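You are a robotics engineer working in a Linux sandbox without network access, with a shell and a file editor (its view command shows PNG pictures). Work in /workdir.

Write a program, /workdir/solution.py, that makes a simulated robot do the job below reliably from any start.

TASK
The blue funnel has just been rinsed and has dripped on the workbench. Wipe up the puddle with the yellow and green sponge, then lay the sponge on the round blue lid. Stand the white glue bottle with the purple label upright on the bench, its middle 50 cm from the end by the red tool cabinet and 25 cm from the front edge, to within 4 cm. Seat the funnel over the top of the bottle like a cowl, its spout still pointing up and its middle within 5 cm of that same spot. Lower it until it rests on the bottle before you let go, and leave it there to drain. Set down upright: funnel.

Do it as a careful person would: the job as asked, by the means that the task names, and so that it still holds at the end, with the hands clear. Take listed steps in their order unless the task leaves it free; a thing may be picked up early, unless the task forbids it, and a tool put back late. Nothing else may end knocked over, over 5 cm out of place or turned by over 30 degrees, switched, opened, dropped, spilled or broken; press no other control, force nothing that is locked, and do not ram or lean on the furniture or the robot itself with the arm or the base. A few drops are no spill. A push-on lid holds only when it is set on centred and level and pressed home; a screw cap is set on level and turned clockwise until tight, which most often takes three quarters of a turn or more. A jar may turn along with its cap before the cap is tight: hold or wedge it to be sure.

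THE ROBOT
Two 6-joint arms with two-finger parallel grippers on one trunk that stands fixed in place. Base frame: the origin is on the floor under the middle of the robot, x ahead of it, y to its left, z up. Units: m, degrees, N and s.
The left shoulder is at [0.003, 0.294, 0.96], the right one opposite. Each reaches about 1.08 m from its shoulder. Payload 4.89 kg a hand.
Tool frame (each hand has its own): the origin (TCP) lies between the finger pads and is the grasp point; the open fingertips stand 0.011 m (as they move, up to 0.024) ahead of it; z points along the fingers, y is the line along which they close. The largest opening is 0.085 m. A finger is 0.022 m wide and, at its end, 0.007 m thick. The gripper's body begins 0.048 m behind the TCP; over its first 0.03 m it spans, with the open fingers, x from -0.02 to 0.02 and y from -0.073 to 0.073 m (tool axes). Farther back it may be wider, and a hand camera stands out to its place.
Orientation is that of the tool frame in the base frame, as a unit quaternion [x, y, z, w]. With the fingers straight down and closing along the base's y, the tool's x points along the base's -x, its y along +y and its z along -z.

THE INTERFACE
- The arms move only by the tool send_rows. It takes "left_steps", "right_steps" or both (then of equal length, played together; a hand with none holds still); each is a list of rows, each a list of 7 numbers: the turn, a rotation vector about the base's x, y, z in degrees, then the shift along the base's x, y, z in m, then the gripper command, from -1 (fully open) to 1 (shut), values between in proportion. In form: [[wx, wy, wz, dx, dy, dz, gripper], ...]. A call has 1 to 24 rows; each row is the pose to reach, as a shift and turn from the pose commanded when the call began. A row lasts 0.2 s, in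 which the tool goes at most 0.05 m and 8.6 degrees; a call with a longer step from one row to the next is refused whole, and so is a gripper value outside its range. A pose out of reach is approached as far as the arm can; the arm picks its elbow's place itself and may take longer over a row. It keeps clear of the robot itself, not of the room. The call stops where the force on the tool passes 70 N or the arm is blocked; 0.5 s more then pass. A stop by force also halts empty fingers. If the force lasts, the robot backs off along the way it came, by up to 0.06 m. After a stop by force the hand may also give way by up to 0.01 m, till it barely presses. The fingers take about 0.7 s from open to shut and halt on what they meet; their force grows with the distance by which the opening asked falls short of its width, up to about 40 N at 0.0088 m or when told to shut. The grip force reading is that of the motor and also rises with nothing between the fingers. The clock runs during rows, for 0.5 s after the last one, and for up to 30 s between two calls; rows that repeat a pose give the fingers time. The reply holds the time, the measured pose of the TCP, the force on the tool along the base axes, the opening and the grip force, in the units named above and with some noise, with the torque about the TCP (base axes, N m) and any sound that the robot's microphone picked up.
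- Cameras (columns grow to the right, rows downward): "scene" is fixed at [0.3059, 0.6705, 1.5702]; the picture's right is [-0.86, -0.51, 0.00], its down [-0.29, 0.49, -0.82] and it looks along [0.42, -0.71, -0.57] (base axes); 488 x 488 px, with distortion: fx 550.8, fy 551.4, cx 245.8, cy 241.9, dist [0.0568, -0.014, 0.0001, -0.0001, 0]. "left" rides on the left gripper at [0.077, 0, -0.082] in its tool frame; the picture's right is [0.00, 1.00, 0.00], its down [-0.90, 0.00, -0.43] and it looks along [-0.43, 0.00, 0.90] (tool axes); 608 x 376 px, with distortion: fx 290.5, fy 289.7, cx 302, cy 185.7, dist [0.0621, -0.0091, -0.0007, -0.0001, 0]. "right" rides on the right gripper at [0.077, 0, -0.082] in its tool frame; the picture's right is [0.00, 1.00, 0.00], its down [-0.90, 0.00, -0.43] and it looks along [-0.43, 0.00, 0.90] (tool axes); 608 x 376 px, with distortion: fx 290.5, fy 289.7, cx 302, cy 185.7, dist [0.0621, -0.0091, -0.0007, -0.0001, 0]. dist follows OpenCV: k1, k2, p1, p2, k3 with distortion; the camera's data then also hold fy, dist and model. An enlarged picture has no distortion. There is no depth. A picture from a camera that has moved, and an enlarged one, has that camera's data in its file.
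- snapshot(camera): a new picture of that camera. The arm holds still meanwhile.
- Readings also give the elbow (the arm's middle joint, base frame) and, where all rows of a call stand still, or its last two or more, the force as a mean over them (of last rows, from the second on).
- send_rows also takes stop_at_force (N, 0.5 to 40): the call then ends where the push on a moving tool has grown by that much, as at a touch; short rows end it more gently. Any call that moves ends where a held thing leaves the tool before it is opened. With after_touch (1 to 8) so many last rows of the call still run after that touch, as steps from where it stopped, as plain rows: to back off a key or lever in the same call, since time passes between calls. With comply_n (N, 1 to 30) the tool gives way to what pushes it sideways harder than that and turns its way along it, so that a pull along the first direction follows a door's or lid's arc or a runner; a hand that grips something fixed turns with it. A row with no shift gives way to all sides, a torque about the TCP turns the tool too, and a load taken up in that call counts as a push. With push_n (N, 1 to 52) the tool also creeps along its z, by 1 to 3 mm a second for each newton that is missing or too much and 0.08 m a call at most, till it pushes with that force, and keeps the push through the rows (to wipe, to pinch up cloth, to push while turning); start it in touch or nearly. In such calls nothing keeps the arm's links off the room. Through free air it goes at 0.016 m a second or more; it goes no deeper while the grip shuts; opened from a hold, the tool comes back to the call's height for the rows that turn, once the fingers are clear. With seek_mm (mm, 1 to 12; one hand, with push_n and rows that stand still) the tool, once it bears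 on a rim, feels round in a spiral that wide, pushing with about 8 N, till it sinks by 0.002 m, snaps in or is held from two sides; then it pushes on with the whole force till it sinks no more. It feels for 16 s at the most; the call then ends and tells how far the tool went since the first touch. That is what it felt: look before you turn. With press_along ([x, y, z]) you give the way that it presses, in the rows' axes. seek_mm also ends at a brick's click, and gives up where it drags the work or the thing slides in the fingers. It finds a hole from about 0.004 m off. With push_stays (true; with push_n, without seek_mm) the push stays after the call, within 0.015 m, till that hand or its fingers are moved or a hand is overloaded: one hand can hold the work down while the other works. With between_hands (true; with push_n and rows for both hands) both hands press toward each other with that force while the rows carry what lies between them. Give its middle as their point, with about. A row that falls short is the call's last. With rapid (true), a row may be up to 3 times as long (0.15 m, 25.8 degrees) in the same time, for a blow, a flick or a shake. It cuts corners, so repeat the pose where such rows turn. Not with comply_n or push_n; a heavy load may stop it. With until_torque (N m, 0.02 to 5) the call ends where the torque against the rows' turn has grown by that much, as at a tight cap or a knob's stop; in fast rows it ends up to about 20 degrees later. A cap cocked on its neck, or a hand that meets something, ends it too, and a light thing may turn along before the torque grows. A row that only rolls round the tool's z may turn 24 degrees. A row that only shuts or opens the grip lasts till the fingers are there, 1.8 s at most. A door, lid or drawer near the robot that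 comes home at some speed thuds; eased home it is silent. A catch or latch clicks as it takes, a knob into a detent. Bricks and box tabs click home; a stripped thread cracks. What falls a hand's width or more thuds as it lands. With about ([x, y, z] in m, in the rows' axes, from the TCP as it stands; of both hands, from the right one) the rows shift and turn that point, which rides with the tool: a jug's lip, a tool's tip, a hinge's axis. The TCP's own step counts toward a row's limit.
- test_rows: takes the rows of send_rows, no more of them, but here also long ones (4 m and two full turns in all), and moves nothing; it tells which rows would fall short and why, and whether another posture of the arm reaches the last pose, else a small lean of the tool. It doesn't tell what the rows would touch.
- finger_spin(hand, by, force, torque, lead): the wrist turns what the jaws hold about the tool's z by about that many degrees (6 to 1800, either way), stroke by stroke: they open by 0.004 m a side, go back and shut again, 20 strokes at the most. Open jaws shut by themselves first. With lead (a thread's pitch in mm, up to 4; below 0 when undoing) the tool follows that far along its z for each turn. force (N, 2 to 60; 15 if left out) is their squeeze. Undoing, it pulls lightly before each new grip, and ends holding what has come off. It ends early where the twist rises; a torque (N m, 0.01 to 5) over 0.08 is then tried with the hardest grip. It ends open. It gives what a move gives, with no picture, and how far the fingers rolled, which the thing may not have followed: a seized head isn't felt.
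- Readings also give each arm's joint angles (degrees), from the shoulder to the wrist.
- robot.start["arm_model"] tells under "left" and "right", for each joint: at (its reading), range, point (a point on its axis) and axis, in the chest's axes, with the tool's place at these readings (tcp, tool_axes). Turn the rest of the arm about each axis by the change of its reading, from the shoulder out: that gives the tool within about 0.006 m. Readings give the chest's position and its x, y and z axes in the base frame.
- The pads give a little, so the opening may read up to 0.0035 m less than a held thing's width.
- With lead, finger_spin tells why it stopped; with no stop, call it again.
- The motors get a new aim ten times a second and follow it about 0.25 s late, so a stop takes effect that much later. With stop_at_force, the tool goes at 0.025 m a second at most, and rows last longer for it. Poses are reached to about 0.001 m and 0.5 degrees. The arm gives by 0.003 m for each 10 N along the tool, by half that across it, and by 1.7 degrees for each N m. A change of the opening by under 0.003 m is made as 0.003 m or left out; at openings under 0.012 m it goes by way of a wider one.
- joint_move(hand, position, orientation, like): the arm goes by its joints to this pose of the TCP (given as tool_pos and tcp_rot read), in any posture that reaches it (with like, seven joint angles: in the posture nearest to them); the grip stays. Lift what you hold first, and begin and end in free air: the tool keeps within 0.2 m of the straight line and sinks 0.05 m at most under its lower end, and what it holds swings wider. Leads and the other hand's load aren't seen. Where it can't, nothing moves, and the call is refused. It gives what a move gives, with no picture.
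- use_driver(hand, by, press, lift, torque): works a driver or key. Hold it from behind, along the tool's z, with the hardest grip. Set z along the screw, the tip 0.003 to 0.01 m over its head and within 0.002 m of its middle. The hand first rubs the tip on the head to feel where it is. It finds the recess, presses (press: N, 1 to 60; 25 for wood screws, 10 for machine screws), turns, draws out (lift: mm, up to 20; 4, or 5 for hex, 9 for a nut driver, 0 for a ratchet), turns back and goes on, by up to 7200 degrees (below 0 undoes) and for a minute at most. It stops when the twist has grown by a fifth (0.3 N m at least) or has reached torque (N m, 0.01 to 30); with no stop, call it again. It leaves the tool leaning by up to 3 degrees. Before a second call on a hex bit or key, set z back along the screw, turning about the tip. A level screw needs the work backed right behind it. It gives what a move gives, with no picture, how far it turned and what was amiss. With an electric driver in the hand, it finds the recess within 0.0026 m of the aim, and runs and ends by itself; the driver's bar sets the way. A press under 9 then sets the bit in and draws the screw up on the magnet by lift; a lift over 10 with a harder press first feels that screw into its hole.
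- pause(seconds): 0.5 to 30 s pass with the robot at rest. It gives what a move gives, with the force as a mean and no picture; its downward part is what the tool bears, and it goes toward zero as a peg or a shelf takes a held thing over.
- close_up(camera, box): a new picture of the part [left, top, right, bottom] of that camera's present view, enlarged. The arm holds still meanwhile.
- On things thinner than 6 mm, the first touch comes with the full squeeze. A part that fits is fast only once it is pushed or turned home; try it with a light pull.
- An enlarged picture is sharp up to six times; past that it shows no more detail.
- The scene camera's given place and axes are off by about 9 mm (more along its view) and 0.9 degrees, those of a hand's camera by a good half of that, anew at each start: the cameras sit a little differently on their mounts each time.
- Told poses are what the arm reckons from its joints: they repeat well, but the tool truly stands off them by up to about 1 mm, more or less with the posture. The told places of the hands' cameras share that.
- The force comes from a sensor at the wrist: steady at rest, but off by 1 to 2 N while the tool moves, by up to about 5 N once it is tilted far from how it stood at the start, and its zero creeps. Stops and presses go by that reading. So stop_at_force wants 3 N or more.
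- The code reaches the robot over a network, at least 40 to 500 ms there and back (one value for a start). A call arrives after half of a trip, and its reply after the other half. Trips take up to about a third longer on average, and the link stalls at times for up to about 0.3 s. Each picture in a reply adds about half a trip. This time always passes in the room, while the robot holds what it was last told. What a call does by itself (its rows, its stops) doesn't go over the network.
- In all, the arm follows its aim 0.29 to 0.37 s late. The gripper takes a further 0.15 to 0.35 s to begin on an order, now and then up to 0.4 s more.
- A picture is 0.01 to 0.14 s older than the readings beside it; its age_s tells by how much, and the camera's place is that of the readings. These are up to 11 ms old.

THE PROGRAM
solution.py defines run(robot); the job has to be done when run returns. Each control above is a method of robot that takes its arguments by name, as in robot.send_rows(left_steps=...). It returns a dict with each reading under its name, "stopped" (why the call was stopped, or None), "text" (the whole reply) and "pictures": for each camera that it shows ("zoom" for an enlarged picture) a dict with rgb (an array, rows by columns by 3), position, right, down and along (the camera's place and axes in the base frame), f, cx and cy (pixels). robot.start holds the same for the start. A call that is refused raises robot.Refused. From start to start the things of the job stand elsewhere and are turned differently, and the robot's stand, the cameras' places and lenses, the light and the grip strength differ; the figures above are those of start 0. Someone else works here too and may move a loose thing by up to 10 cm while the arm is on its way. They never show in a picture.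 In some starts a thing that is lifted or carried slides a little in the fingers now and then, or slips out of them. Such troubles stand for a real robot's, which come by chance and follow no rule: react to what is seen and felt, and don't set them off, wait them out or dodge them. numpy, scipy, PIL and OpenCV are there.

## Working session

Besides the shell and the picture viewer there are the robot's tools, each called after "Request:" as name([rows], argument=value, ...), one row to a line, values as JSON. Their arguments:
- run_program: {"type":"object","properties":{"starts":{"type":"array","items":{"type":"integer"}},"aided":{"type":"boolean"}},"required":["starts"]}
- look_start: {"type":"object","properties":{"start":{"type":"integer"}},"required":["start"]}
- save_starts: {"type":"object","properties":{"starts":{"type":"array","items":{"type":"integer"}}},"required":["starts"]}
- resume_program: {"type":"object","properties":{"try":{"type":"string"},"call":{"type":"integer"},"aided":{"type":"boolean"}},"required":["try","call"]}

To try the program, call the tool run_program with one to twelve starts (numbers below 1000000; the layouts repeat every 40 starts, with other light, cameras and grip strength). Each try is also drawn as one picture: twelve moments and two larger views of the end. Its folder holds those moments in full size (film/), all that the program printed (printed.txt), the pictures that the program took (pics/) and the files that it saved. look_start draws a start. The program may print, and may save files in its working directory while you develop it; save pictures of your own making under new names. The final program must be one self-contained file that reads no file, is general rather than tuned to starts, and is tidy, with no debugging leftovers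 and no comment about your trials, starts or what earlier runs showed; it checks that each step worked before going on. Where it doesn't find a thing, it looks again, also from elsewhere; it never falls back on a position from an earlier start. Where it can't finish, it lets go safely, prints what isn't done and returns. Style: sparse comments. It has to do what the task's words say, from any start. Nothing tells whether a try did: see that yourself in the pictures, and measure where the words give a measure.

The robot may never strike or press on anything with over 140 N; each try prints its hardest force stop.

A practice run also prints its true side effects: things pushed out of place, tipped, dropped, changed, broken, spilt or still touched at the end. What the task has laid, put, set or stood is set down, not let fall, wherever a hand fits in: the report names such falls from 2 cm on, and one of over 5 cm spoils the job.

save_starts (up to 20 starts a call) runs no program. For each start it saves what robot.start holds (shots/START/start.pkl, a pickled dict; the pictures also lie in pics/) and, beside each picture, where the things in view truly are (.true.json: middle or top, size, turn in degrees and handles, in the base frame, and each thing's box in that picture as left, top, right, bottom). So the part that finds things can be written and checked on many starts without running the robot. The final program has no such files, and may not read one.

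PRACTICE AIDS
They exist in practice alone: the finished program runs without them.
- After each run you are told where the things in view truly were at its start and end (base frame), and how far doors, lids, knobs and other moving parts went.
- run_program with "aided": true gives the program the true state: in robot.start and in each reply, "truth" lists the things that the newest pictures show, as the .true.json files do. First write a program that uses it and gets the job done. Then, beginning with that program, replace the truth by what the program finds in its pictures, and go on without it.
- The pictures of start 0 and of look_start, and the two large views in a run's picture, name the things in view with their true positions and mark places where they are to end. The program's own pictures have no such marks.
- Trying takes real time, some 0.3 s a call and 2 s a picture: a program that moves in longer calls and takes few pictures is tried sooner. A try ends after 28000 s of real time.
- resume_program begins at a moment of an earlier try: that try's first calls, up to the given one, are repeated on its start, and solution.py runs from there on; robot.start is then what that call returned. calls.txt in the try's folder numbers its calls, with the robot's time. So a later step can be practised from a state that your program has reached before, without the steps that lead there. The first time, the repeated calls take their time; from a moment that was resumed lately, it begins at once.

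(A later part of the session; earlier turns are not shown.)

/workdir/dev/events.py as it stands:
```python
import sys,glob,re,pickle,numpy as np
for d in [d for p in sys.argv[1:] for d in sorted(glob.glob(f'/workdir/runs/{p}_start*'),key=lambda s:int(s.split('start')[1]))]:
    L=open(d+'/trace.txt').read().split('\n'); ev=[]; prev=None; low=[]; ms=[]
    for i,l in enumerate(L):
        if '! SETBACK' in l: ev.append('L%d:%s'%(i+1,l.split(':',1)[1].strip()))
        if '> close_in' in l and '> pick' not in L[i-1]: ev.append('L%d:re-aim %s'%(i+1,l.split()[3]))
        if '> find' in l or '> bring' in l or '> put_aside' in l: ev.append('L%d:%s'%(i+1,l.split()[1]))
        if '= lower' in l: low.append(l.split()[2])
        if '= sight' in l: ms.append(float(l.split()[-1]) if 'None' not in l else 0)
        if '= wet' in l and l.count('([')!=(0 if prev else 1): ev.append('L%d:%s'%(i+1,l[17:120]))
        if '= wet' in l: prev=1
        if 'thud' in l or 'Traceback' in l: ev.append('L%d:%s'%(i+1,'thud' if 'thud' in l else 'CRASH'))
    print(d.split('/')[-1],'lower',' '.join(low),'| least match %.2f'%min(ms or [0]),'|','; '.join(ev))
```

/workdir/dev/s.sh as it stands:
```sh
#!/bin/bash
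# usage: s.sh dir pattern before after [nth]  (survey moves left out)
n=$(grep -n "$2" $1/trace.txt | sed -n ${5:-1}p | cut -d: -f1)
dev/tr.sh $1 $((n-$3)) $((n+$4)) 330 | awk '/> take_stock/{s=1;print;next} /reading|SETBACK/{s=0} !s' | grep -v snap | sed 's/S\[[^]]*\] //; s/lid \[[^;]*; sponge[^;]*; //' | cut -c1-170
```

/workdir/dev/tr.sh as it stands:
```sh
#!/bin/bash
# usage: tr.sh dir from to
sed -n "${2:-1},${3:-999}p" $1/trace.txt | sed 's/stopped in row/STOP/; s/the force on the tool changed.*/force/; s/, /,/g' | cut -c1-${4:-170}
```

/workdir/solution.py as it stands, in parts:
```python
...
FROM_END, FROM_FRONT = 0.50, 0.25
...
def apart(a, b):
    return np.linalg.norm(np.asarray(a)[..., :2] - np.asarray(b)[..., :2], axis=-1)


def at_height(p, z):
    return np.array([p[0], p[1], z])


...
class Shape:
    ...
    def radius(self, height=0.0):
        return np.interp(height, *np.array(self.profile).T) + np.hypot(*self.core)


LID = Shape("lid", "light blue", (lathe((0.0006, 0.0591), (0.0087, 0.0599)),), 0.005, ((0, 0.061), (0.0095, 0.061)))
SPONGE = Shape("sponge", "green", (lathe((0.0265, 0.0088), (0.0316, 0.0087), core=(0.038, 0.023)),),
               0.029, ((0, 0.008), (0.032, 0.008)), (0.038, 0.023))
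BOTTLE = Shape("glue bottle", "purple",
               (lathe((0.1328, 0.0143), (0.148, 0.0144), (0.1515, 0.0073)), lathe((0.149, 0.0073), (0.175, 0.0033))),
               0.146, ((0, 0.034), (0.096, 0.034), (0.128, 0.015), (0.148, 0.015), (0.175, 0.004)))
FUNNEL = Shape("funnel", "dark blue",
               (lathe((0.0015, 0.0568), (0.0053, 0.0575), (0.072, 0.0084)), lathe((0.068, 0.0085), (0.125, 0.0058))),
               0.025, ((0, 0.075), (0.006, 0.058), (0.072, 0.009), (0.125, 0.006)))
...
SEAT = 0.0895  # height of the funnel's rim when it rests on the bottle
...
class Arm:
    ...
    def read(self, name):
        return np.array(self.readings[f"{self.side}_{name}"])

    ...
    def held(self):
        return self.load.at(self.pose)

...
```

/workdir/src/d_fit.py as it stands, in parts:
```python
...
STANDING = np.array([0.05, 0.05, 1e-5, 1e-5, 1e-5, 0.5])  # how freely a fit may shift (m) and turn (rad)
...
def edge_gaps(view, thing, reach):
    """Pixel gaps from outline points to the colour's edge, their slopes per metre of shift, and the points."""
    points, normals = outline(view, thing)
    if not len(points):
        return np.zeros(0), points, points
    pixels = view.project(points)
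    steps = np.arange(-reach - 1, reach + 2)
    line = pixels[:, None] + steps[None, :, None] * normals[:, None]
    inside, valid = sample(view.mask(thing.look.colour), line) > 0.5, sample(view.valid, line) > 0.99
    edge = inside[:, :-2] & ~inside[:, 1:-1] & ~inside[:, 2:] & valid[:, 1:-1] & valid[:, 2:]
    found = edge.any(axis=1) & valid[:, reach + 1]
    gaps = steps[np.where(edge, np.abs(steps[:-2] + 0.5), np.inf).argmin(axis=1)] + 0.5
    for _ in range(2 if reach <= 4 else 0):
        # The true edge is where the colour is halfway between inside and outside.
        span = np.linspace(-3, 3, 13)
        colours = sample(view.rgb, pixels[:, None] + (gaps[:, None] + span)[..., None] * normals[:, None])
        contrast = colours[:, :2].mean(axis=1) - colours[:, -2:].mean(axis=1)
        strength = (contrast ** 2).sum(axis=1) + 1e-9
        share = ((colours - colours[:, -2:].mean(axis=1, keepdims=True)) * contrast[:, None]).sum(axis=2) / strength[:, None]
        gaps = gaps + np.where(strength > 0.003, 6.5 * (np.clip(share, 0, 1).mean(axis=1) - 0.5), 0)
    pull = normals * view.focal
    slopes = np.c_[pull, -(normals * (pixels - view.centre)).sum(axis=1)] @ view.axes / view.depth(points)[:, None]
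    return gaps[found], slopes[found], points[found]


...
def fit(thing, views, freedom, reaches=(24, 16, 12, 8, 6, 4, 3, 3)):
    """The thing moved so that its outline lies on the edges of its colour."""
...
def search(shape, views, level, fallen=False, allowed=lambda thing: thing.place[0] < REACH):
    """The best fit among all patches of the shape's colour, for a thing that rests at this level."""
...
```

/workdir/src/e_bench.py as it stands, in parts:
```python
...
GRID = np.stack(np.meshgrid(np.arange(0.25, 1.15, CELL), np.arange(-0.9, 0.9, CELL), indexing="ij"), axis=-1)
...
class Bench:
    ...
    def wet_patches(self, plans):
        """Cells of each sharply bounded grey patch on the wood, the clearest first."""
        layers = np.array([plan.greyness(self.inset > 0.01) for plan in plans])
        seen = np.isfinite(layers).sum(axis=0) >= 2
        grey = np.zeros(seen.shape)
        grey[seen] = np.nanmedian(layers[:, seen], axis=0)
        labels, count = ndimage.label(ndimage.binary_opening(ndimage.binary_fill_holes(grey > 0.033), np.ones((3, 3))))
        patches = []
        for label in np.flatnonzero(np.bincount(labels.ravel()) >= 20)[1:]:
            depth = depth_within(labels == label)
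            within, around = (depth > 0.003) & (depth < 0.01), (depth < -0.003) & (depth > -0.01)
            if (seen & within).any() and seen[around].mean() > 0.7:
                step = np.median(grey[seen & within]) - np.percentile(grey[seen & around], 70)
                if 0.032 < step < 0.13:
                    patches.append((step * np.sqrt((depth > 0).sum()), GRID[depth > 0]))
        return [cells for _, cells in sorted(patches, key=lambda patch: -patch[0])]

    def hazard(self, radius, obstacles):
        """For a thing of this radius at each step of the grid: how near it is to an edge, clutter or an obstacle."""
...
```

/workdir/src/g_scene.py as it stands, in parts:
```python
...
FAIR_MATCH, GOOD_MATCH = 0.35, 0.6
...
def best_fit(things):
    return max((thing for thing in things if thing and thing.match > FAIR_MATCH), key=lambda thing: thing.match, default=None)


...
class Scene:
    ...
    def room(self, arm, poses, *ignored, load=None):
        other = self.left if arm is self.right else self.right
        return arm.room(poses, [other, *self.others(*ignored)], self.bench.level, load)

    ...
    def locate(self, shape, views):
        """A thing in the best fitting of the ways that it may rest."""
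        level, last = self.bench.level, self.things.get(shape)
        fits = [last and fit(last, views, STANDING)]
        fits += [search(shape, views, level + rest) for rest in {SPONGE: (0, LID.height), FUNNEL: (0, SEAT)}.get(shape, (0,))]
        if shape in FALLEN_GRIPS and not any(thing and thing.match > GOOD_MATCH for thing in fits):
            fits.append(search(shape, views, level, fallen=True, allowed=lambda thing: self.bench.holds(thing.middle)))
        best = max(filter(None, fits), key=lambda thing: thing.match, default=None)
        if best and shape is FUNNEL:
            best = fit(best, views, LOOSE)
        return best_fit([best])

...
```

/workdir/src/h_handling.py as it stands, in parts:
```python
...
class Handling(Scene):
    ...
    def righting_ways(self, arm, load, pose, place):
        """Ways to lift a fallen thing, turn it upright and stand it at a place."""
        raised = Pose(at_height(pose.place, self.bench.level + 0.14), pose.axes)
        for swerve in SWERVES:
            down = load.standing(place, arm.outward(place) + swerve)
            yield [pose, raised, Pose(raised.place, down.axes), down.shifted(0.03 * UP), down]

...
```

```bash
cd /workdir && python dev/events.py 025 | cut -c1-250; dev/s.sh runs/025_start208 "SETBACK" 8 3 | cut -c1-220; grep -n "= new_reading\|> stand_up\|> pick\|= lower" runs/025_start208/trace.txt | cut -c1-260; python - <<'E'
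import re,ast,collections
s=open('/workdir/solution.py').read().split('# ==== DEV HOOKS')[0]
t=ast.parse(s)
names=collections.Counter(re.findall(r'[A-Za-z_]\w*',s))
for n in ast.walk(t):
    if isinstance(n,(ast.FunctionDef,ast.ClassDef)) and names[n.name]<2: print('unused',n.name)
    if isinstance(n,ast.Name) and isinstance(n.ctx,ast.Store) and names[n.id]<2: print('unused',n.id)
    if isinstance(n,ast.alias) and names[n.asname or n.name]<2: print('unused',n.name)
L=s.split('\n'); print(max(map(len,L)),sum(len(l)>120 for l in L),len(L))
for i,l in enumerate(L):
    if len(l)>120: print(i+1,len(l),l.strip()[:150])
E
```

```text
025_start59 lower 5.8 5.8 0.3 -0.9 | least match 0.62 | L20:[([0.619, -0.146], 1125), ([0.969, 0.002], 47)]
025_start133 lower 2.1 2.6 -0.2 -1.6 | least match 0.60 | L20:[([0.619, -0.146], 1095), ([1.137, -0.096], 148)]
025_start134 lower 5.5 4.6 0.8 -1.2 | least match 0.60 | L20:[([0.621, -0.094], 1113), ([1.14, -0.028], 133), ([1.14, -0.071], 30)]; L86:the glue bottle is not in the fingers; L128:the glue bottle is not in the fingers
025_start164 lower 5.1 5.8 0.7 -0.9 | least match 0.63 | L20:[([0.62, -0.195], 1087), ([0.966, -0.109], 125)]; L110:re-aim funnel; L115:re-aim funnel
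025_start179 lower 5.3 5.3 0.3 -0.1 | least match 0.63 | L20:[([0.62, -0.145], 1096), ([1.139, -0.087], 80)]
025_start204 lower 4.5 3.5 0.3 -0.9 | least match 0.61 | L20:[([0.619, -0.195], 1096), ([1.138, -0.148], 99)]
025_start207 lower 4.1 5.2 -1.2 -0.7 | least match 0.61 | 
025_start208 lower 4.4 4.9 0.7 0.4 -0.4 | least match 0.60 | L20:[([0.619, -0.095], 1101), ([0.968, 0.052], 36)]; L86:the glue bottle is not in the fingers
025_start210 lower 4.5 4.3 1.1 0.2 | least match 0.61 | 
025_start283 lower 4.7 4.4 0.9 -0.5 | least match 0.60 | L20:[([0.62, -0.096], 1102), ([1.14, -0.035], 60)]; L52:[([1.145, -0.417], 30)]
025_start292 lower 3.2 3.8 0.3 -0.7 | least match 0.61 | 
025_start296 lower 5.0 3.9 -0.1 -0.4 | least match 0.62 | 
 53  108.9 l 10 [587.6,365.4,949.0] F [0.5,0.3,0.2] w 0.0851 0.0 | G[598,364,887]0 F[557,121,862]0 
   = sight glue bottle [600.0,363.9,800.6] tilt 0.0 m 0.82
 55  110.1 l 1 [589.9,365.4,948.9] F [0.9,0.6,0.8] w 0.0851 0.1 | G[598,364,887]0 F[557,121,862]0 
 56  112.3 l 3 [590.0,365.5,949.2] F [1.0,0.6,0.8] w 0.0291 33.9 | G[598,364,888]0 F[557,121,862]0 
   > carry left [0.736 0.    0.8  ]
 57  117.9 l 24 [689.9,241.7,973.2] F [0.4,0.7,-2.7] w 0.0291 33.9 | G[698,239,912]1 F[557,121,862]0 
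 58  122.4 l 24 [723.2,48.5,973.4] F [0.2,0.3,0.0] w 0.0163 0.0 | G[697,1,823]90 F[557,121,862]0 STOP 20 (left hand): the held thing left the tool; the commanded pose is 
   ! SETBACK in carry : the glue bottle is not in the fingers
   > free_hands
 59  124.6 l 3 [723.1,48.5,973.1] F [0.9,0.6,-0.4] w 0.0851 0.1 | G[708,3,821]90 F[557,121,862]0 
 60  126.1 l 3 [698.5,62.4,1001.6] F [0.4,1.1,-0.4] w 0.0851 0.1 | G[708,3,821]90 F[557,121,862]0 
23:   > pick right sponge
41:   = lower 4.4 mm
60:   = lower 4.9 mm
69:   > stand_up glue bottle
70:   > pick left glue bottle
110:   = new_reading lid [639.1, -278.9, 799.7] tilt 0.0 m 0.68; sponge [639.1, -278.4, 809.2] tilt 0.4 m 0.81; funnel [548.2, 116.1, 800.2] tilt 0.2 m 0.77; glue bottle [697.3, 90.7, 820.7] tilt 90.0 m 0.78 spot [7.362e-01 4.000e-04 7.997e-01]
112:   > stand_up glue bottle
113:   > pick right glue bottle 
127:   = lower 0.7 mm
135:   > pick left glue bottle
152:   = lower 0.4 mm
160:   > stand_up funnel
167:   > pick left funnel
192:   = lower -0.4 mm
220:   = new_reading lid [639.5, -278.9, 799.7] tilt 0.0 m 0.68; sponge [639.5, -278.2, 809.2] tilt 0.0 m 0.82; funnel [735.7, 1.0, 890.0] tilt 0.2 m 0.83; glue bottle [735.5, 1.0, 799.7] tilt 0.0 m 0.00 spot [7.362e-01 4.000e-04 7.997e-01]
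unused run
unused __missing__
128 12 1352
206 127 self.rgb, self.valid = (cv2.undistort(a, matrix, np.array(picture["dist"], float)) for a in (self.rgb, self.valid))
287 122 along = np.interp(np.arange(0, lengths.sum(), spacing), np.r_[0, np.cumsum(lengths)], np.arange(len(lengths) + 1))
317 125 share = ((colours - colours[:, -2:].mean(axis=1, keepdims=True)) * contrast[:, None]).sum(axis=2) / strength[:, None]
518 122 self.spot = at_height(np.linalg.solve([front[0], end[0]], [front[1] + FROM_FRONT, end[1] + FROM_END]), self.level)
557 124 cost = self.hazard(radius, obstacles) + 3 * apart(places, near) + 30 * np.maximum(apart(places, shoulder) - 0.85, 0)
832 126 return max((thing for thing in things if thing and thing.match > FAIR_MATCH), key=lambda thing: thing.match, default=None)
933 126 fits += [search(shape, views, level + rest) for rest in {SPONGE: (0, LID.height), FUNNEL: (0, SEAT)}.get(shape, (0,))]
966 128 return best_fit([seen, search(shape, views, last.place[2], allowed=lambda thing: apart(thing.place, last.place) < 0.2)])
1048 125 route = self.bench.route(arm.held.place, goal, shape.radius(), [t for t in obstacles if apart(t.place, goal) > 0.03])
1055 127 places = [at_height(point, z) for i, z in enumerate(np.maximum(heights[:-1], heights[1:])) for point in route[i:i + 2]]
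1110 125 needed = ([] if shape is BOTTLE else [self.bench.spot]) + ([] if self.puddle is None else [self.puddle.mean(axis=0)])
1130 128 return min(room, max(self.room(arm, way, thing.shape, load=load) for way in self.righting_ways(arm, load, pose, place)))
```

```bash
cd /workdir && python - <<'E'
def sub(f,a,b):
    p='src/'+f; s=open(p).read(); assert s.count(a)==1,(f,a,s.count(a)); open(p,'w').write(s.replace(a,b))
sub('e_bench.py','''                    patches.append((step * np.sqrt((depth > 0).sum()), GRID[depth > 0]))
        return [cells for _, cells in sorted(patches, key=lambda patch: -patch[0])]
''','''                    patches.append(GRID[depth > 0])
        return sorted(patches, key=len, reverse=True)
''')
sub('e_bench.py','the clearest first','the largest first')
sub('c_view.py','''            self.rgb, self.valid = (cv2.undistort(a, matrix, np.array(picture["dist"], float)) for a in (self.rgb, self.valid))
''','''            lens = np.array(picture["dist"], float)
            self.rgb, self.valid = (cv2.undistort(image, matrix, lens) for image in (self.rgb, self.valid))
''')
sub('d_fit.py','''        along = np.interp(np.arange(0, lengths.sum(), spacing), np.r_[0, np.cumsum(lengths)], np.arange(len(lengths) + 1))
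''','''        gone = np.r_[0, np.cumsum(lengths)]
        along = np.interp(np.arange(0, gone[-1], spacing), gone, np.arange(len(gone)))
''')
sub('d_fit.py','''        contrast = colours[:, :2].mean(axis=1) - colours[:, -2:].mean(axis=1)
''','''        colours = colours - colours[:, -2:].mean(axis=1, keepdims=True)
        contrast = colours[:, :2].mean(axis=1)
''')
sub('d_fit.py','''((colours - colours[:, -2:].mean(axis=1, keepdims=True)) * contrast[:, None])''','''(colours * contrast[:, None])''')
sub('e_bench.py','''        self.spot = at_height(np.linalg.solve([front[0], end[0]], [front[1] + FROM_FRONT, end[1] + FROM_END]), self.level)
''','''        spot = np.linalg.solve([front[0], end[0]], [front[1] + FROM_FRONT, end[1] + FROM_END])
        self.spot = at_height(spot, self.level)
''')
sub('e_bench.py','''        cost = self.hazard(radius, obstacles) + 3 * apart(places, near) + 30 * np.maximum(apart(places, shoulder) - 0.85, 0)
''','''        stretch = np.maximum(apart(places, shoulder) - 0.85, 0)
        cost = self.hazard(radius, obstacles) + 3 * apart(places, near) + 30 * stretch
''')
sub('g_scene.py','''    return max((thing for thing in things if thing and thing.match > FAIR_MATCH), key=lambda thing: thing.match, default=None)
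''','''    fair = [thing for thing in things if thing and thing.match > FAIR_MATCH]
    return max(fair, key=lambda thing: thing.match, default=None)
''')
sub('g_scene.py','''        fits = [last and fit(last, views, STANDING)]
        fits += [search(shape, views, level + rest) for rest in {SPONGE: (0, LID.height), FUNNEL: (0, SEAT)}.get(shape, (0,))]
''','''        rests = {SPONGE: (0, LID.height), FUNNEL: (0, SEAT)}.get(shape, (0,))
        fits = [last and fit(last, views, STANDING), *(search(shape, views, level + rest) for rest in rests)]
''')
sub('g_scene.py','''        return best_fit([seen, search(shape, views, last.place[2], allowed=lambda thing: apart(thing.place, last.place) < 0.2)])
''','''        nearby = search(shape, views, last.place[2], allowed=lambda thing: apart(thing.place, last.place) < 0.2)
        return best_fit([seen, nearby])
''')
sub('h_handling.py','''        route = self.bench.route(arm.held.place, goal, shape.radius(), [t for t in obstacles if apart(t.place, goal) > 0.03])
''','''        avoided = [thing for thing in obstacles if apart(thing.place, goal) > 0.03]
        route = self.bench.route(arm.held.place, goal, shape.radius(), avoided)
''')
sub('h_handling.py','''        places = [at_height(point, z) for i, z in enumerate(np.maximum(heights[:-1], heights[1:])) for point in route[i:i + 2]]
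''','''        legs = np.maximum(heights[:-1], heights[1:])
        places = [at_height(point, z) for i, z in enumerate(legs) for point in route[i:i + 2]]
''')
sub('h_handling.py','''        needed = ([] if shape is BOTTLE else [self.bench.spot]) + ([] if self.puddle is None else [self.puddle.mean(axis=0)])
''','''        needed = [] if shape is BOTTLE else [self.bench.spot]
        if self.puddle is not None:
            needed.append(self.puddle.mean(axis=0))
''')
sub('h_handling.py','''        return min(room, max(self.room(arm, way, thing.shape, load=load) for way in self.righting_ways(arm, load, pose, place)))
''','''        ways = self.righting_ways(arm, load, pose, place)
        return min(room, max(self.room(arm, way, thing.shape, load=load) for way in ways))
''')
E
python dev/build.py; awk 'length>120{print FILENAME": "FNR": "length}' solution.py; grep -n "#" solution.py | cut -c1-150; grep -n "truth\|open(\|pickle\|print(" solution.py; time OMP_NUM_THREADS=1 OPENBLAS_NUM_THREADS=1 python dev/t16.py > dev/t16.out; cut -c1-125 dev/t16.out | awk '{print $1,$3,$5,$7,$8,$12,$13,$14,$15,$16,$17,$18}' | column -t
```

```text
1362 lines
61:# ---------------------------------------------------------------- shapes
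74:    parts: tuple  # the coloured parts, each convex
75:    eye: float  # height of their middle
76:    profile: tuple  # (height, radius) rings of the whole thing
102:SEAT = 0.0895  # height of the funnel's rim when it rests on the bottle
108:    place: np.ndarray  # middle of its foot
161:# ---------------------------------------------------------------- pictures
163:COLOURS = {  # ranges of hue and of saturation, least brightness
264:# ---------------------------------------------------------------- fitting shapes to pictures
266:STANDING = np.array([0.05, 0.05, 1e-5, 1e-5, 1e-5, 0.5])  # how freely a fit may shift (m) and turn (rad)
314:        # The true edge is where the colour is halfway between inside and outside.
438:# ---------------------------------------------------------------- the bench top
442:STRIDE = 5  # cells to a step of a route
474:        self.oddness = np.ones(self.seen.shape, np.float32)  # how far the colour is from that of the wood
502:            # From outside the edge a camera would take the bench's side for its top.
583:# ---------------------------------------------------------------- arms
631:    height: float  # where on the thing the fingers close
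632:    short: float  # how far short of that point the TCP stays
634:    least_width: float  # narrower than this, the thing is gone
660:    foot: np.ndarray  # in the tool frame
821:# ---------------------------------------------------------------- seeing and moving in the scene
824:         ((0.72, 0.25, 1.14), 0, -20))  # place, azimuth and lean of the left tool; mirrored for the right
923:        # The small things are easier to tell from clutter once the large ones have set the cameras right.
986:# ---------------------------------------------------------------- handling things
990:# Grasps of a fallen thing, as the tool's azimuth from the way that it points and the tool's lean.
1196:# ---------------------------------------------------------------- the job
1205:        self.lowered = False  # whether the funnel was lowered onto the bottle, not dropped there
1320:        # Off centre, the bottle's nozzle catches on the mouth of the spout: then try a little to each side.
1351:                print("Done: the puddle is wiped up, the sponge is on the lid and the funnel sits on the bottle.")
1356:            print(f"Setback: {setback}.")
1361:    print("Not done:", "; ".join(job.undone()) or "the last check")
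real	4m18.240s
user	8m11.605s
sys	0m8.965s
bash: column: command not found
```

```bash
cd /workdir && python - <<'E'
import re,numpy as np
R=[]
for l in open('dev/t16.out'):
    w=l.split()
    m=re.search(r'\[\((\d+), \[(\S+), (\S+)\]',l)
    R.append([float(w[i]) for i in (2,4,6,7,11,12,13,14)]+[float(x) for x in m.groups()])
R=np.array(R); np.set_printoptions(suppress=True,linewidth=150); print(len(R),'front end dx dy lid funnel bottle sponge cells px py');print(R.min(0));print(R.max(0))
E
tail -32 solution.py; python -c "import ast;ast.parse(open('/workdir/solution.py').read())"
```

```text
        self.let_go(arm, self.bench.level + SEAT)
        self.lowered = True

    def work(self):
        if not self.wiped():
            self.wipe()
        if self.right.load or not self.sponge_laid():
            self.lay_sponge()
        if not self.bottle_stood():
            self.stand_bottle()
        if not self.funnel_seated():
            self.seat_funnel()


def run(robot):
    job = Job(robot)
    setbacks = []
    for attempt in range(ATTEMPTS, -1, -1):
        try:
            job.take_stock()
            if not job.undone():
                print("Done: the puddle is wiped up, the sponge is on the lid and the funnel sits on the bottle.")
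                return
            if attempt:
                job.work()
        except Setback as setback:
            print(f"Setback: {setback}.")
            setbacks.append(str(setback))
        job.free_hands()
        if len(setbacks) > 1 and setbacks[-1] == setbacks[-2] and "not in sight" in setbacks[-1]:
            break
    print("Not done:", "; ".join(job.undone()) or "the last check")
Traceback (most recent call last):
  File "<stdin>", line 6, in <module>
ValueError: could not convert string to float: '0.0])'
```

Request:
run_program(starts=[20,21,22,23,24,25,26,27,28,29])

```text
start 20: the program crashed; ended at 45 s after 26 calls; force stops 0; side effects: sponge is still touched; sponge was laid on the spill, not wiped over it; picture: runs/026_start20/film.png
truly, at the start (base frame, m): sponge middle [0.948, -0.149, 0.816]; lid middle [0.74, -0.38, 0.805], turned -90.0 degrees; glue bottle middle [0.67, 0.257, 0.887], turned 110.0 degrees; arms' mounting strip top [0.725, 0.4, 0.8], turned -90.0 degrees; funnel middle [0.684, 0.027, 0.862], turned -162.0 degrees
truly, at the end (base frame, m): sponge middle [0.95, -0.146, 0.816]; lid middle [0.74, -0.38, 0.805], turned -90.0 degrees; glue bottle middle [0.67, 0.257, 0.887], turned 110.0 degrees; arms' mounting strip top [0.725, 0.4, 0.8], turned -90.0 degrees; funnel middle [0.684, 0.027, 0.862], turned -162.0 degrees; nut driver middle [1.05, -0.12, 0.815], turned 86.0 degrees; battery pack middle [1.115, -0.07, 0.812], turned -89.0 degrees; hex key middle [1.035, -0.31, 0.802], turned -80.0 degrees; battery pack middle [1.17, -0.07, 0.812], turned -92.0 degrees; wire offcut middle [0.97, 0.096, 0.804], turned -90.0 degrees; steering wheel middle [1.091, -0.325, 0.952], turned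 to -0.0 degrees (shut -35.0, open 35.0); wire offcut middle [0.93, 0.114, 0.804], turned -90.0 degrees; heat-shrink sleeve middle [1.104, 0.096, 0.805], turned -86.0 degrees; swollen battery pack middle [0.925, -0.45, 0.815], turned -85.0 degrees; outer pack socket middle [0.976, 0.158, 0.806], turned -16.0 degrees; open tin of tip tinner middle [1.045, -0.465, 0.805], turned -90.0 degrees
truly, parts that move: steering wheel turns from -35 (shut) to 35 (open) degrees: -0 at the start, -0 to -0 on the way, -0 at the end; front right wheel hub turns from 0 (shut) to 360 (open) degrees: 0 at the start, 0 to 0 on the way, 0 at the end; front outer door latch turns from 0 (shut) to 90 (open) degrees: 0 at the start, 0 to 0 on the way, 0 at the end
Setback: there is no clear way within reach.
Traceback (most recent call last):
  File "solution.py", line 1358, in run
    job.free_hands()
    ~~~~~~~~~~~~~~^^
  File "solution.py", line 1183, in free_hands
    self.put_aside(arm)
    ~~~~~~~~~~~~~~^^^^^
  File "solution.py", line 1127, in put_aside
    self.put(arm, self.free_place(arm.load.shape, arm.held.place, arm.load.shape.radius()))
                  ~~~~~~~~~~~~~~~^^^^^^^^^^^^^^^^^^^^^^^^^^^^^^^^^^^^^^^^^^^^^^^^^^^^^^^^^
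  File "solution.py", line 1124, in free_place
    return self.bench.free_place(near, radius, obstacles, owner.pivots[0])
           ~~~~~~~~~~~~~~~~~~~~~^^^^^^^^^^^^^^^^^^^^^^^^^^^^^^^^^^^^^^^^^^
  File "solution.py", line 562, in free_place
    cost = self.hazard(radius, obstacles) + 3 * apart(places, near) + 30 * stretch
           ~~~~~~~~~~~^^^^^^^^^^^^^^^^^^^
  File "solution.py", line 554, in hazard
    axis = [thing.point(height) for height in np.linspace(0, thing.shape.height, 5 if thing.fallen else 1)]
            ~~~~~~~~~~~^^^^^^^^
  File "solution.py", line 113, in point
    return self.place + height * self.axes[:, 2]
           ~~~~~~~~~~~^~~~~~~~~~~~~~~~~~~~~~~~~~
ValueError: operands could not be broadcast together with shapes (2,) (3,)

start 21: the program ran to its end; ended at 228 s after 109 calls; force stops 0; side effects: none; picture: runs/026_start21/film.png
truly, at the start (base frame, m): sponge middle [0.822, -0.082, 0.816]; lid middle [0.64, -0.33, 0.805], turned -90.0 degrees; glue bottle middle [0.61, 0.317, 0.887], turned 130.0 degrees; arms' mounting strip top [0.625, 0.45, 0.8], turned -90.0 degrees; funnel middle [0.567, 0.063, 0.862], turned -42.0 degrees
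truly, at the end (base frame, m): sponge middle [0.641, -0.33, 0.826]; lid middle [0.64, -0.33, 0.805], turned -90.0 degrees; glue bottle middle [0.734, -0.049, 0.887], turned 105.0 degrees; arms' mounting strip top [0.625, 0.45, 0.8], turned -90.0 degrees; funnel middle [0.741, -0.056, 0.952], turned -42.0 degrees
truly, parts that move: steering wheel turns from -35 (shut) to 35 (open) degrees: -0 at the start, -0 to -0 on the way, -0 at the end; transmitter power switch slides from 0 (shut) to 8 (open) mm: 0 at the start, 0 to 0 on the way, 0 at the end; throttle trigger slides from 0 (shut) to 12 (open) mm: -0 at the start, -0 to -0 on the way, -0 at the end; front right wheel hub turns from 0 (shut) to 360 (open) degrees: 0 at the start, 0 to 0 on the way, 0 at the end; front outer door latch turns from 0 (shut) to 90 (open) degrees: 0 at the start, 0 to 0 on the way, 0 at the end; outer battery door turns from 0 (shut) to 90 (open) degrees: 90 at the start, 90 to 90 on the way, 90 at the end
Done: the puddle is wiped up, the sponge is on the lid and the funnel sits on the bottle.

start 22: the program ran to its end; ended at 236 s after 111 calls; force stops 0; side effects: none; picture: runs/026_start22/film.png
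truly, at the start (base frame, m): sponge middle [0.871, -0.13, 0.816]; lid middle [0.69, -0.33, 0.805], turned -90.0 degrees; glue bottle middle [0.692, 0.314, 0.887], turned 151.0 degrees; arms' mounting strip top [0.675, 0.45, 0.8], turned -90.0 degrees; funnel middle [0.606, 0.132, 0.862], turned 159.0 degrees
truly, at the end (base frame, m): sponge middle [0.691, -0.329, 0.826]; lid middle [0.69, -0.33, 0.805], turned -90.0 degrees; glue bottle middle [0.788, -0.052, 0.887], turned 128.0 degrees; arms' mounting strip top [0.675, 0.45, 0.8], turned -90.0 degrees; funnel middle [0.779, -0.048, 0.952], turned 155.0 degrees
truly, parts that move: steering wheel turns from -35 (shut) to 35 (open) degrees: -0 at the start, -0 to -0 on the way, -0 at the end; transmitter power switch slides from 0 (shut) to 8 (open) mm: 0 at the start, 0 to 0 on the way, 0 at the end; throttle trigger slides from 0 (shut) to 12 (open) mm: -0 at the start, -0 to -0 on the way, -0 at the end; front right wheel hub turns from 0 (shut) to 360 (open) degrees: 0 at the start, 0 to 0 on the way, 0 at the end; front outer door latch turns from 0 (shut) to 90 (open) degrees: 0 at the start, 0 to 0 on the way, 0 at the end; outer battery door turns from 0 (shut) to 90 (open) degrees: 90 at the start, 90 to 90 on the way, 90 at the end
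Done: the puddle is wiped up, the sponge is on the lid and the funnel sits on the bottle.

start 23: the program ran to its end; ended at 196 s after 109 calls; force stops 0; side effects: none; picture: runs/026_start23/film.png
truly, at the start (base frame, m): sponge middle [0.862, -0.157, 0.816]; lid middle [0.74, -0.28, 0.805], turned -90.0 degrees; glue bottle middle [0.729, 0.358, 0.887], turned -134.0 degrees; arms' mounting strip top [0.725, 0.5, 0.8], turned -90.0 degrees; funnel middle [0.685, 0.065, 0.862], turned -59.0 degrees
truly, at the end (base frame, m): sponge middle [0.74, -0.281, 0.826]; lid middle [0.74, -0.28, 0.805], turned -90.0 degrees; glue bottle middle [0.842, 0.003, 0.887], turned -156.0 degrees; arms' mounting strip top [0.725, 0.5, 0.8], turned -90.0 degrees; funnel middle [0.847, -0.006, 0.952], turned -58.0 degrees
truly, parts that move: steering wheel turns from -35 (shut) to 35 (open) degrees: -0 at the start, -0 to -0 on the way, -0 at the end; transmitter power switch slides from 0 (shut) to 8 (open) mm: 0 at the start, 0 to 0 on the way, 0 at the end; front right wheel hub turns from 0 (shut) to 360 (open) degrees: 0 at the start, 0 to 0 on the way, 0 at the end; throttle trigger slides from 0 (shut) to 12 (open) mm: -0 at the start, -0 to -0 on the way, -0 at the end; outer battery door turns from 0 (shut) to 90 (open) degrees: 90 at the start, 90 to 90 on the way, 90 at the end
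Done: the puddle is wiped up, the sponge is on the lid and the funnel sits on the bottle.

start 24: the program ran to its end; ended at 200 s after 110 calls; force stops 0; side effects: none; picture: runs/026_start24/film.png
truly, at the start (base frame, m): sponge middle [0.879, -0.145, 0.816]; lid middle [0.69, -0.28, 0.805], turned -90.0 degrees; glue bottle middle [0.761, 0.389, 0.887], turned -58.0 degrees; arms' mounting strip top [0.675, 0.5, 0.8], turned -90.0 degrees; funnel middle [0.618, 0.205, 0.862], turned 83.0 degrees
truly, at the end (base frame, m): sponge middle [0.689, -0.281, 0.826]; lid middle [0.69, -0.28, 0.805], turned -90.0 degrees; glue bottle middle [0.788, -0.002, 0.887], turned -85.0 degrees; arms' mounting strip top [0.675, 0.5, 0.8], turned -90.0 degrees; funnel middle [0.791, 0.007, 0.952], turned 74.0 degrees
truly, parts that move: steering wheel turns from -35 (shut) to 35 (open) degrees: -0 at the start, -0 to -0 on the way, -0 at the end; transmitter power switch slides from 0 (shut) to 8 (open) mm: 0 at the start, 0 to 0 on the way, 0 at the end; throttle trigger slides from 0 (shut) to 12 (open) mm: -0 at the start, -0 to -0 on the way, -0 at the end; front right wheel hub turns from 0 (shut) to 360 (open) degrees: 0 at the start, 0 to 0 on the way, 0 at the end; front outer door latch turns from 0 (shut) to 90 (open) degrees: 0 at the start, 0 to 0 on the way, 0 at the end
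Done: the puddle is wiped up, the sponge is on the lid and the funnel sits on the bottle.

start 25: the program crashed; ended at 45 s after 26 calls; force stops 0; side effects: sponge is still touched; sponge was laid on the spill, not wiped over it; picture: runs/026_start25/film.png
truly, at the start (base frame, m): sponge middle [0.947, -0.006, 0.816]; lid middle [0.74, -0.28, 0.805], turned -90.0 degrees; glue bottle middle [0.755, 0.369, 0.887], turned 55.0 degrees; arms' mounting strip top [0.725, 0.5, 0.8], turned -90.0 degrees; funnel middle [0.715, 0.217, 0.862], turned 13.0 degrees
truly, at the end (base frame, m): sponge middle [0.952, -0.004, 0.816]; lid middle [0.74, -0.28, 0.805], turned -90.0 degrees; glue bottle middle [0.755, 0.369, 0.887], turned 55.0 degrees; arms' mounting strip top [0.725, 0.5, 0.8], turned -90.0 degrees; funnel middle [0.715, 0.217, 0.862], turned 13.0 degrees; nut driver middle [1.05, -0.02, 0.815], turned 86.0 degrees; battery pack middle [1.115, 0.03, 0.812], turned -89.0 degrees; wire offcut middle [0.97, 0.196, 0.804], turned -90.0 degrees; wire offcut middle [0.93, 0.215, 0.804], turned -90.0 degrees; battery pack middle [1.17, 0.03, 0.812], turned -92.0 degrees; hex key middle [1.035, -0.21, 0.802], turned -80.0 degrees; heat-shrink sleeve middle [1.104, 0.196, 0.805], turned -86.0 degrees; outer pack socket middle [0.976, 0.258, 0.806], turned -16.0 degrees; heat-shrink sleeve middle [1.131, 0.207, 0.805], turned -86.0 degrees; clip-on transmitter battery middle [1.13, -0.229, 0.838], turned -90.0 degrees; steering wheel middle [1.091, -0.225, 0.952], turned to -0.0 degrees (shut -35.0, open 35.0)
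truly, parts that move: steering wheel turns from -35 (shut) to 35 (open) degrees: -0 at the start, -0 to -0 on the way, -0 at the end; transmitter power switch slides from 0 (shut) to 8 (open) mm: 0 at the start, 0 to 0 on the way, 0 at the end; front right wheel hub turns from 0 (shut) to 360 (open) degrees: 0 at the start, 0 to 0 on the way, 0 at the end
Setback: there is no clear way within reach.
Traceback (most recent call last):
  File "solution.py", line 1358, in run
    job.free_hands()
    ~~~~~~~~~~~~~~^^
  File "solution.py", line 1183, in free_hands
    self.put_aside(arm)
    ~~~~~~~~~~~~~~^^^^^
  File "solution.py", line 1127, in put_aside
    self.put(arm, self.free_place(arm.load.shape, arm.held.place, arm.load.shape.radius()))
                  ~~~~~~~~~~~~~~~^^^^^^^^^^^^^^^^^^^^^^^^^^^^^^^^^^^^^^^^^^^^^^^^^^^^^^^^^
  File "solution.py", line 1124, in free_place
    return self.bench.free_place(near, radius, obstacles, owner.pivots[0])
           ~~~~~~~~~~~~~~~~~~~~~^^^^^^^^^^^^^^^^^^^^^^^^^^^^^^^^^^^^^^^^^^
  File "solution.py", line 562, in free_place
    cost = self.hazard(radius, obstacles) + 3 * apart(places, near) + 30 * stretch
           ~~~~~~~~~~~^^^^^^^^^^^^^^^^^^^
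  File "solution.py", line 554, in hazard
    axis = [thing.point(height) for height in np.linspace(0, thing.shape.height, 5 if thing.fallen else 1)]
            ~~~~~~~~~~~^^^^^^^^
  File "solution.py", line 113, in point
    return self.place + height * self.axes[:, 2]
           ~~~~~~~~~~~^~~~~~~~~~~~~~~~~~~~~~~~~~
ValueError: operands could not be broadcast together with shapes (2,) (3,)

start 26: the program ran to its end; ended at 220 s after 110 calls; force stops 0; side effects: none; picture: runs/026_start26/film.png
truly, at the start (base frame, m): sponge middle [0.919, -0.263, 0.816]; lid middle [0.69, -0.33, 0.805], turned -90.0 degrees; glue bottle middle [0.663, 0.308, 0.887], turned 176.0 degrees; arms' mounting strip top [0.675, 0.45, 0.8], turned -90.0 degrees; funnel middle [0.676, 0.166, 0.862], turned -135.0 degrees
truly, at the end (base frame, m): sponge middle [0.69, -0.331, 0.826]; lid middle [0.69, -0.33, 0.805], turned -90.0 degrees; glue bottle middle [0.787, -0.051, 0.887], turned 155.0 degrees; arms' mounting strip top [0.675, 0.45, 0.8], turned -90.0 degrees; funnel middle [0.779, -0.057, 0.952], turned -141.0 degrees
truly, parts that move: steering wheel turns from -35 (shut) to 35 (open) degrees: -0 at the start, -0 to -0 on the way, -0 at the end; transmitter power switch slides from 0 (shut) to 8 (open) mm: 0 at the start, 0 to 0 on the way, 0 at the end; throttle trigger slides from 0 (shut) to 12 (open) mm: -0 at the start, -0 to -0 on the way, -0 at the end; front right wheel hub turns from 0 (shut) to 360 (open) degrees: 0 at the start, 0 to 0 on the way, 0 at the end; front outer door latch turns from 0 (shut) to 90 (open) degrees: 0 at the start, 0 to 0 on the way, 0 at the end
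Done: the puddle is wiped up, the sponge is on the lid and the funnel sits on the bottle.

start 27: the program ran to its end; ended at 217 s after 116 calls; force stops 0; side effects: none; picture: runs/026_start27/film.png
truly, at the start (base frame, m): sponge middle [0.848, -0.272, 0.816]; lid middle [0.64, -0.38, 0.805], turned -90.0 degrees; glue bottle middle [0.657, 0.282, 0.887], turned 116.0 degrees; arms' mounting strip top [0.625, 0.4, 0.8], turned -90.0 degrees; funnel middle [0.648, 0.057, 0.862], turned 170.0 degrees
truly, at the end (base frame, m): sponge middle [0.64, -0.38, 0.826]; lid middle [0.641, -0.38, 0.805], turned -90.0 degrees; glue bottle middle [0.737, -0.099, 0.887], turned 91.0 degrees; arms' mounting strip top [0.625, 0.4, 0.8], turned -90.0 degrees; funnel middle [0.727, -0.096, 0.952], turned 165.0 degrees
truly, parts that move: steering wheel turns from -35 (shut) to 35 (open) degrees: -0 at the start, -0 to -0 on the way, -0 at the end; transmitter power switch slides from 0 (shut) to 8 (open) mm: 0 at the start, 0 to 0 on the way, 0 at the end; throttle trigger slides from 0 (shut) to 12 (open) mm: -0 at the start, -0 to -0 on the way, -0 at the end; front right wheel hub turns from 0 (shut) to 360 (open) degrees: 0 at the start, 0 to 0 on the way, 0 at the end; front outer door latch turns from 0 (shut) to 90 (open) degrees: 0 at the start, 0 to 0 on the way, 0 at the end
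Done: the puddle is wiped up, the sponge is on the lid and the funnel sits on the bottle.

start 28: the program ran to its end; ended at 196 s after 109 calls; force stops 0; side effects: none; picture: runs/026_start28/film.png
truly, at the start (base frame, m): sponge middle [0.802, -0.095, 0.816]; lid middle [0.64, -0.33, 0.805], turned -90.0 degrees; glue bottle middle [0.7, 0.329, 0.887], turned -54.0 degrees; arms' mounting strip top [0.625, 0.45, 0.8], turned -90.0 degrees; funnel middle [0.578, 0.176, 0.862], turned 74.0 degrees
truly, at the end (base frame, m): sponge middle [0.639, -0.33, 0.826]; lid middle [0.64, -0.33, 0.805], turned -90.0 degrees; glue bottle middle [0.737, -0.05, 0.887], turned -80.0 degrees; arms' mounting strip top [0.625, 0.45, 0.8], turned -90.0 degrees; funnel middle [0.741, -0.041, 0.952], turned 67.0 degrees
truly, parts that move: steering wheel turns from -35 (shut) to 35 (open) degrees: -0 at the start, -0 to -0 on the way, -0 at the end; transmitter power switch slides from 0 (shut) to 8 (open) mm: 0 at the start, 0 to 0 on the way, 0 at the end; throttle trigger slides from 0 (shut) to 12 (open) mm: -0 at the start, -0 to -0 on the way, -0 at the end; front right wheel hub turns from 0 (shut) to 360 (open) degrees: 0 at the start, 0 to 0 on the way, 0 at the end; front outer door latch turns from 0 (shut) to 90 (open) degrees: 0 at the start, 0 to 0 on the way, 0 at the end; outer battery door turns from 0 (shut) to 90 (open) degrees: 90 at the start, 90 to 90 on the way, 90 at the end
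Done: the puddle is wiped up, the sponge is on the lid and the funnel sits on the bottle.

start 29: the program ran to its end; ended at 213 s after 111 calls; force stops 0; side effects: none; picture: runs/026_start29/film.png
truly, at the start (base frame, m): sponge middle [0.85, -0.14, 0.816]; lid middle [0.64, -0.33, 0.805], turned -90.0 degrees; glue bottle middle [0.719, 0.32, 0.887], turned -160.0 degrees; arms' mounting strip top [0.625, 0.45, 0.8], turned -90.0 degrees; funnel middle [0.571, 0.093, 0.862], turned -122.0 degrees
truly, at the end (base frame, m): sponge middle [0.641, -0.329, 0.826]; lid middle [0.64, -0.33, 0.805], turned -90.0 degrees; glue bottle middle [0.736, -0.048, 0.887], turned 174.0 degrees; arms' mounting strip top [0.625, 0.45, 0.8], turned -90.0 degrees; funnel middle [0.73, -0.056, 0.952], turned -126.0 degrees
truly, parts that move: steering wheel turns from -35 (shut) to 35 (open) degrees: -0 at the start, -0 to -0 on the way, -0 at the end; transmitter power switch slides from 0 (shut) to 8 (open) mm: 0 at the start, 0 to 0 on the way, 0 at the end; throttle trigger slides from 0 (shut) to 12 (open) mm: -0 at the start, -0 to -0 on the way, -0 at the end; front right wheel hub turns from 0 (shut) to 360 (open) degrees: 0 at the start, 0 to 0 on the way, 0 at the end; front outer door latch turns from 0 (shut) to 90 (open) degrees: 0 at the start, 0 to 0 on the way, 0 at the end; outer battery door turns from 0 (shut) to 90 (open) degrees: 90 at the start, 90 to 90 on the way, 90 at the end
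Done: the puddle is wiped up, the sponge is on the lid and the funnel sits on the bottle.
```

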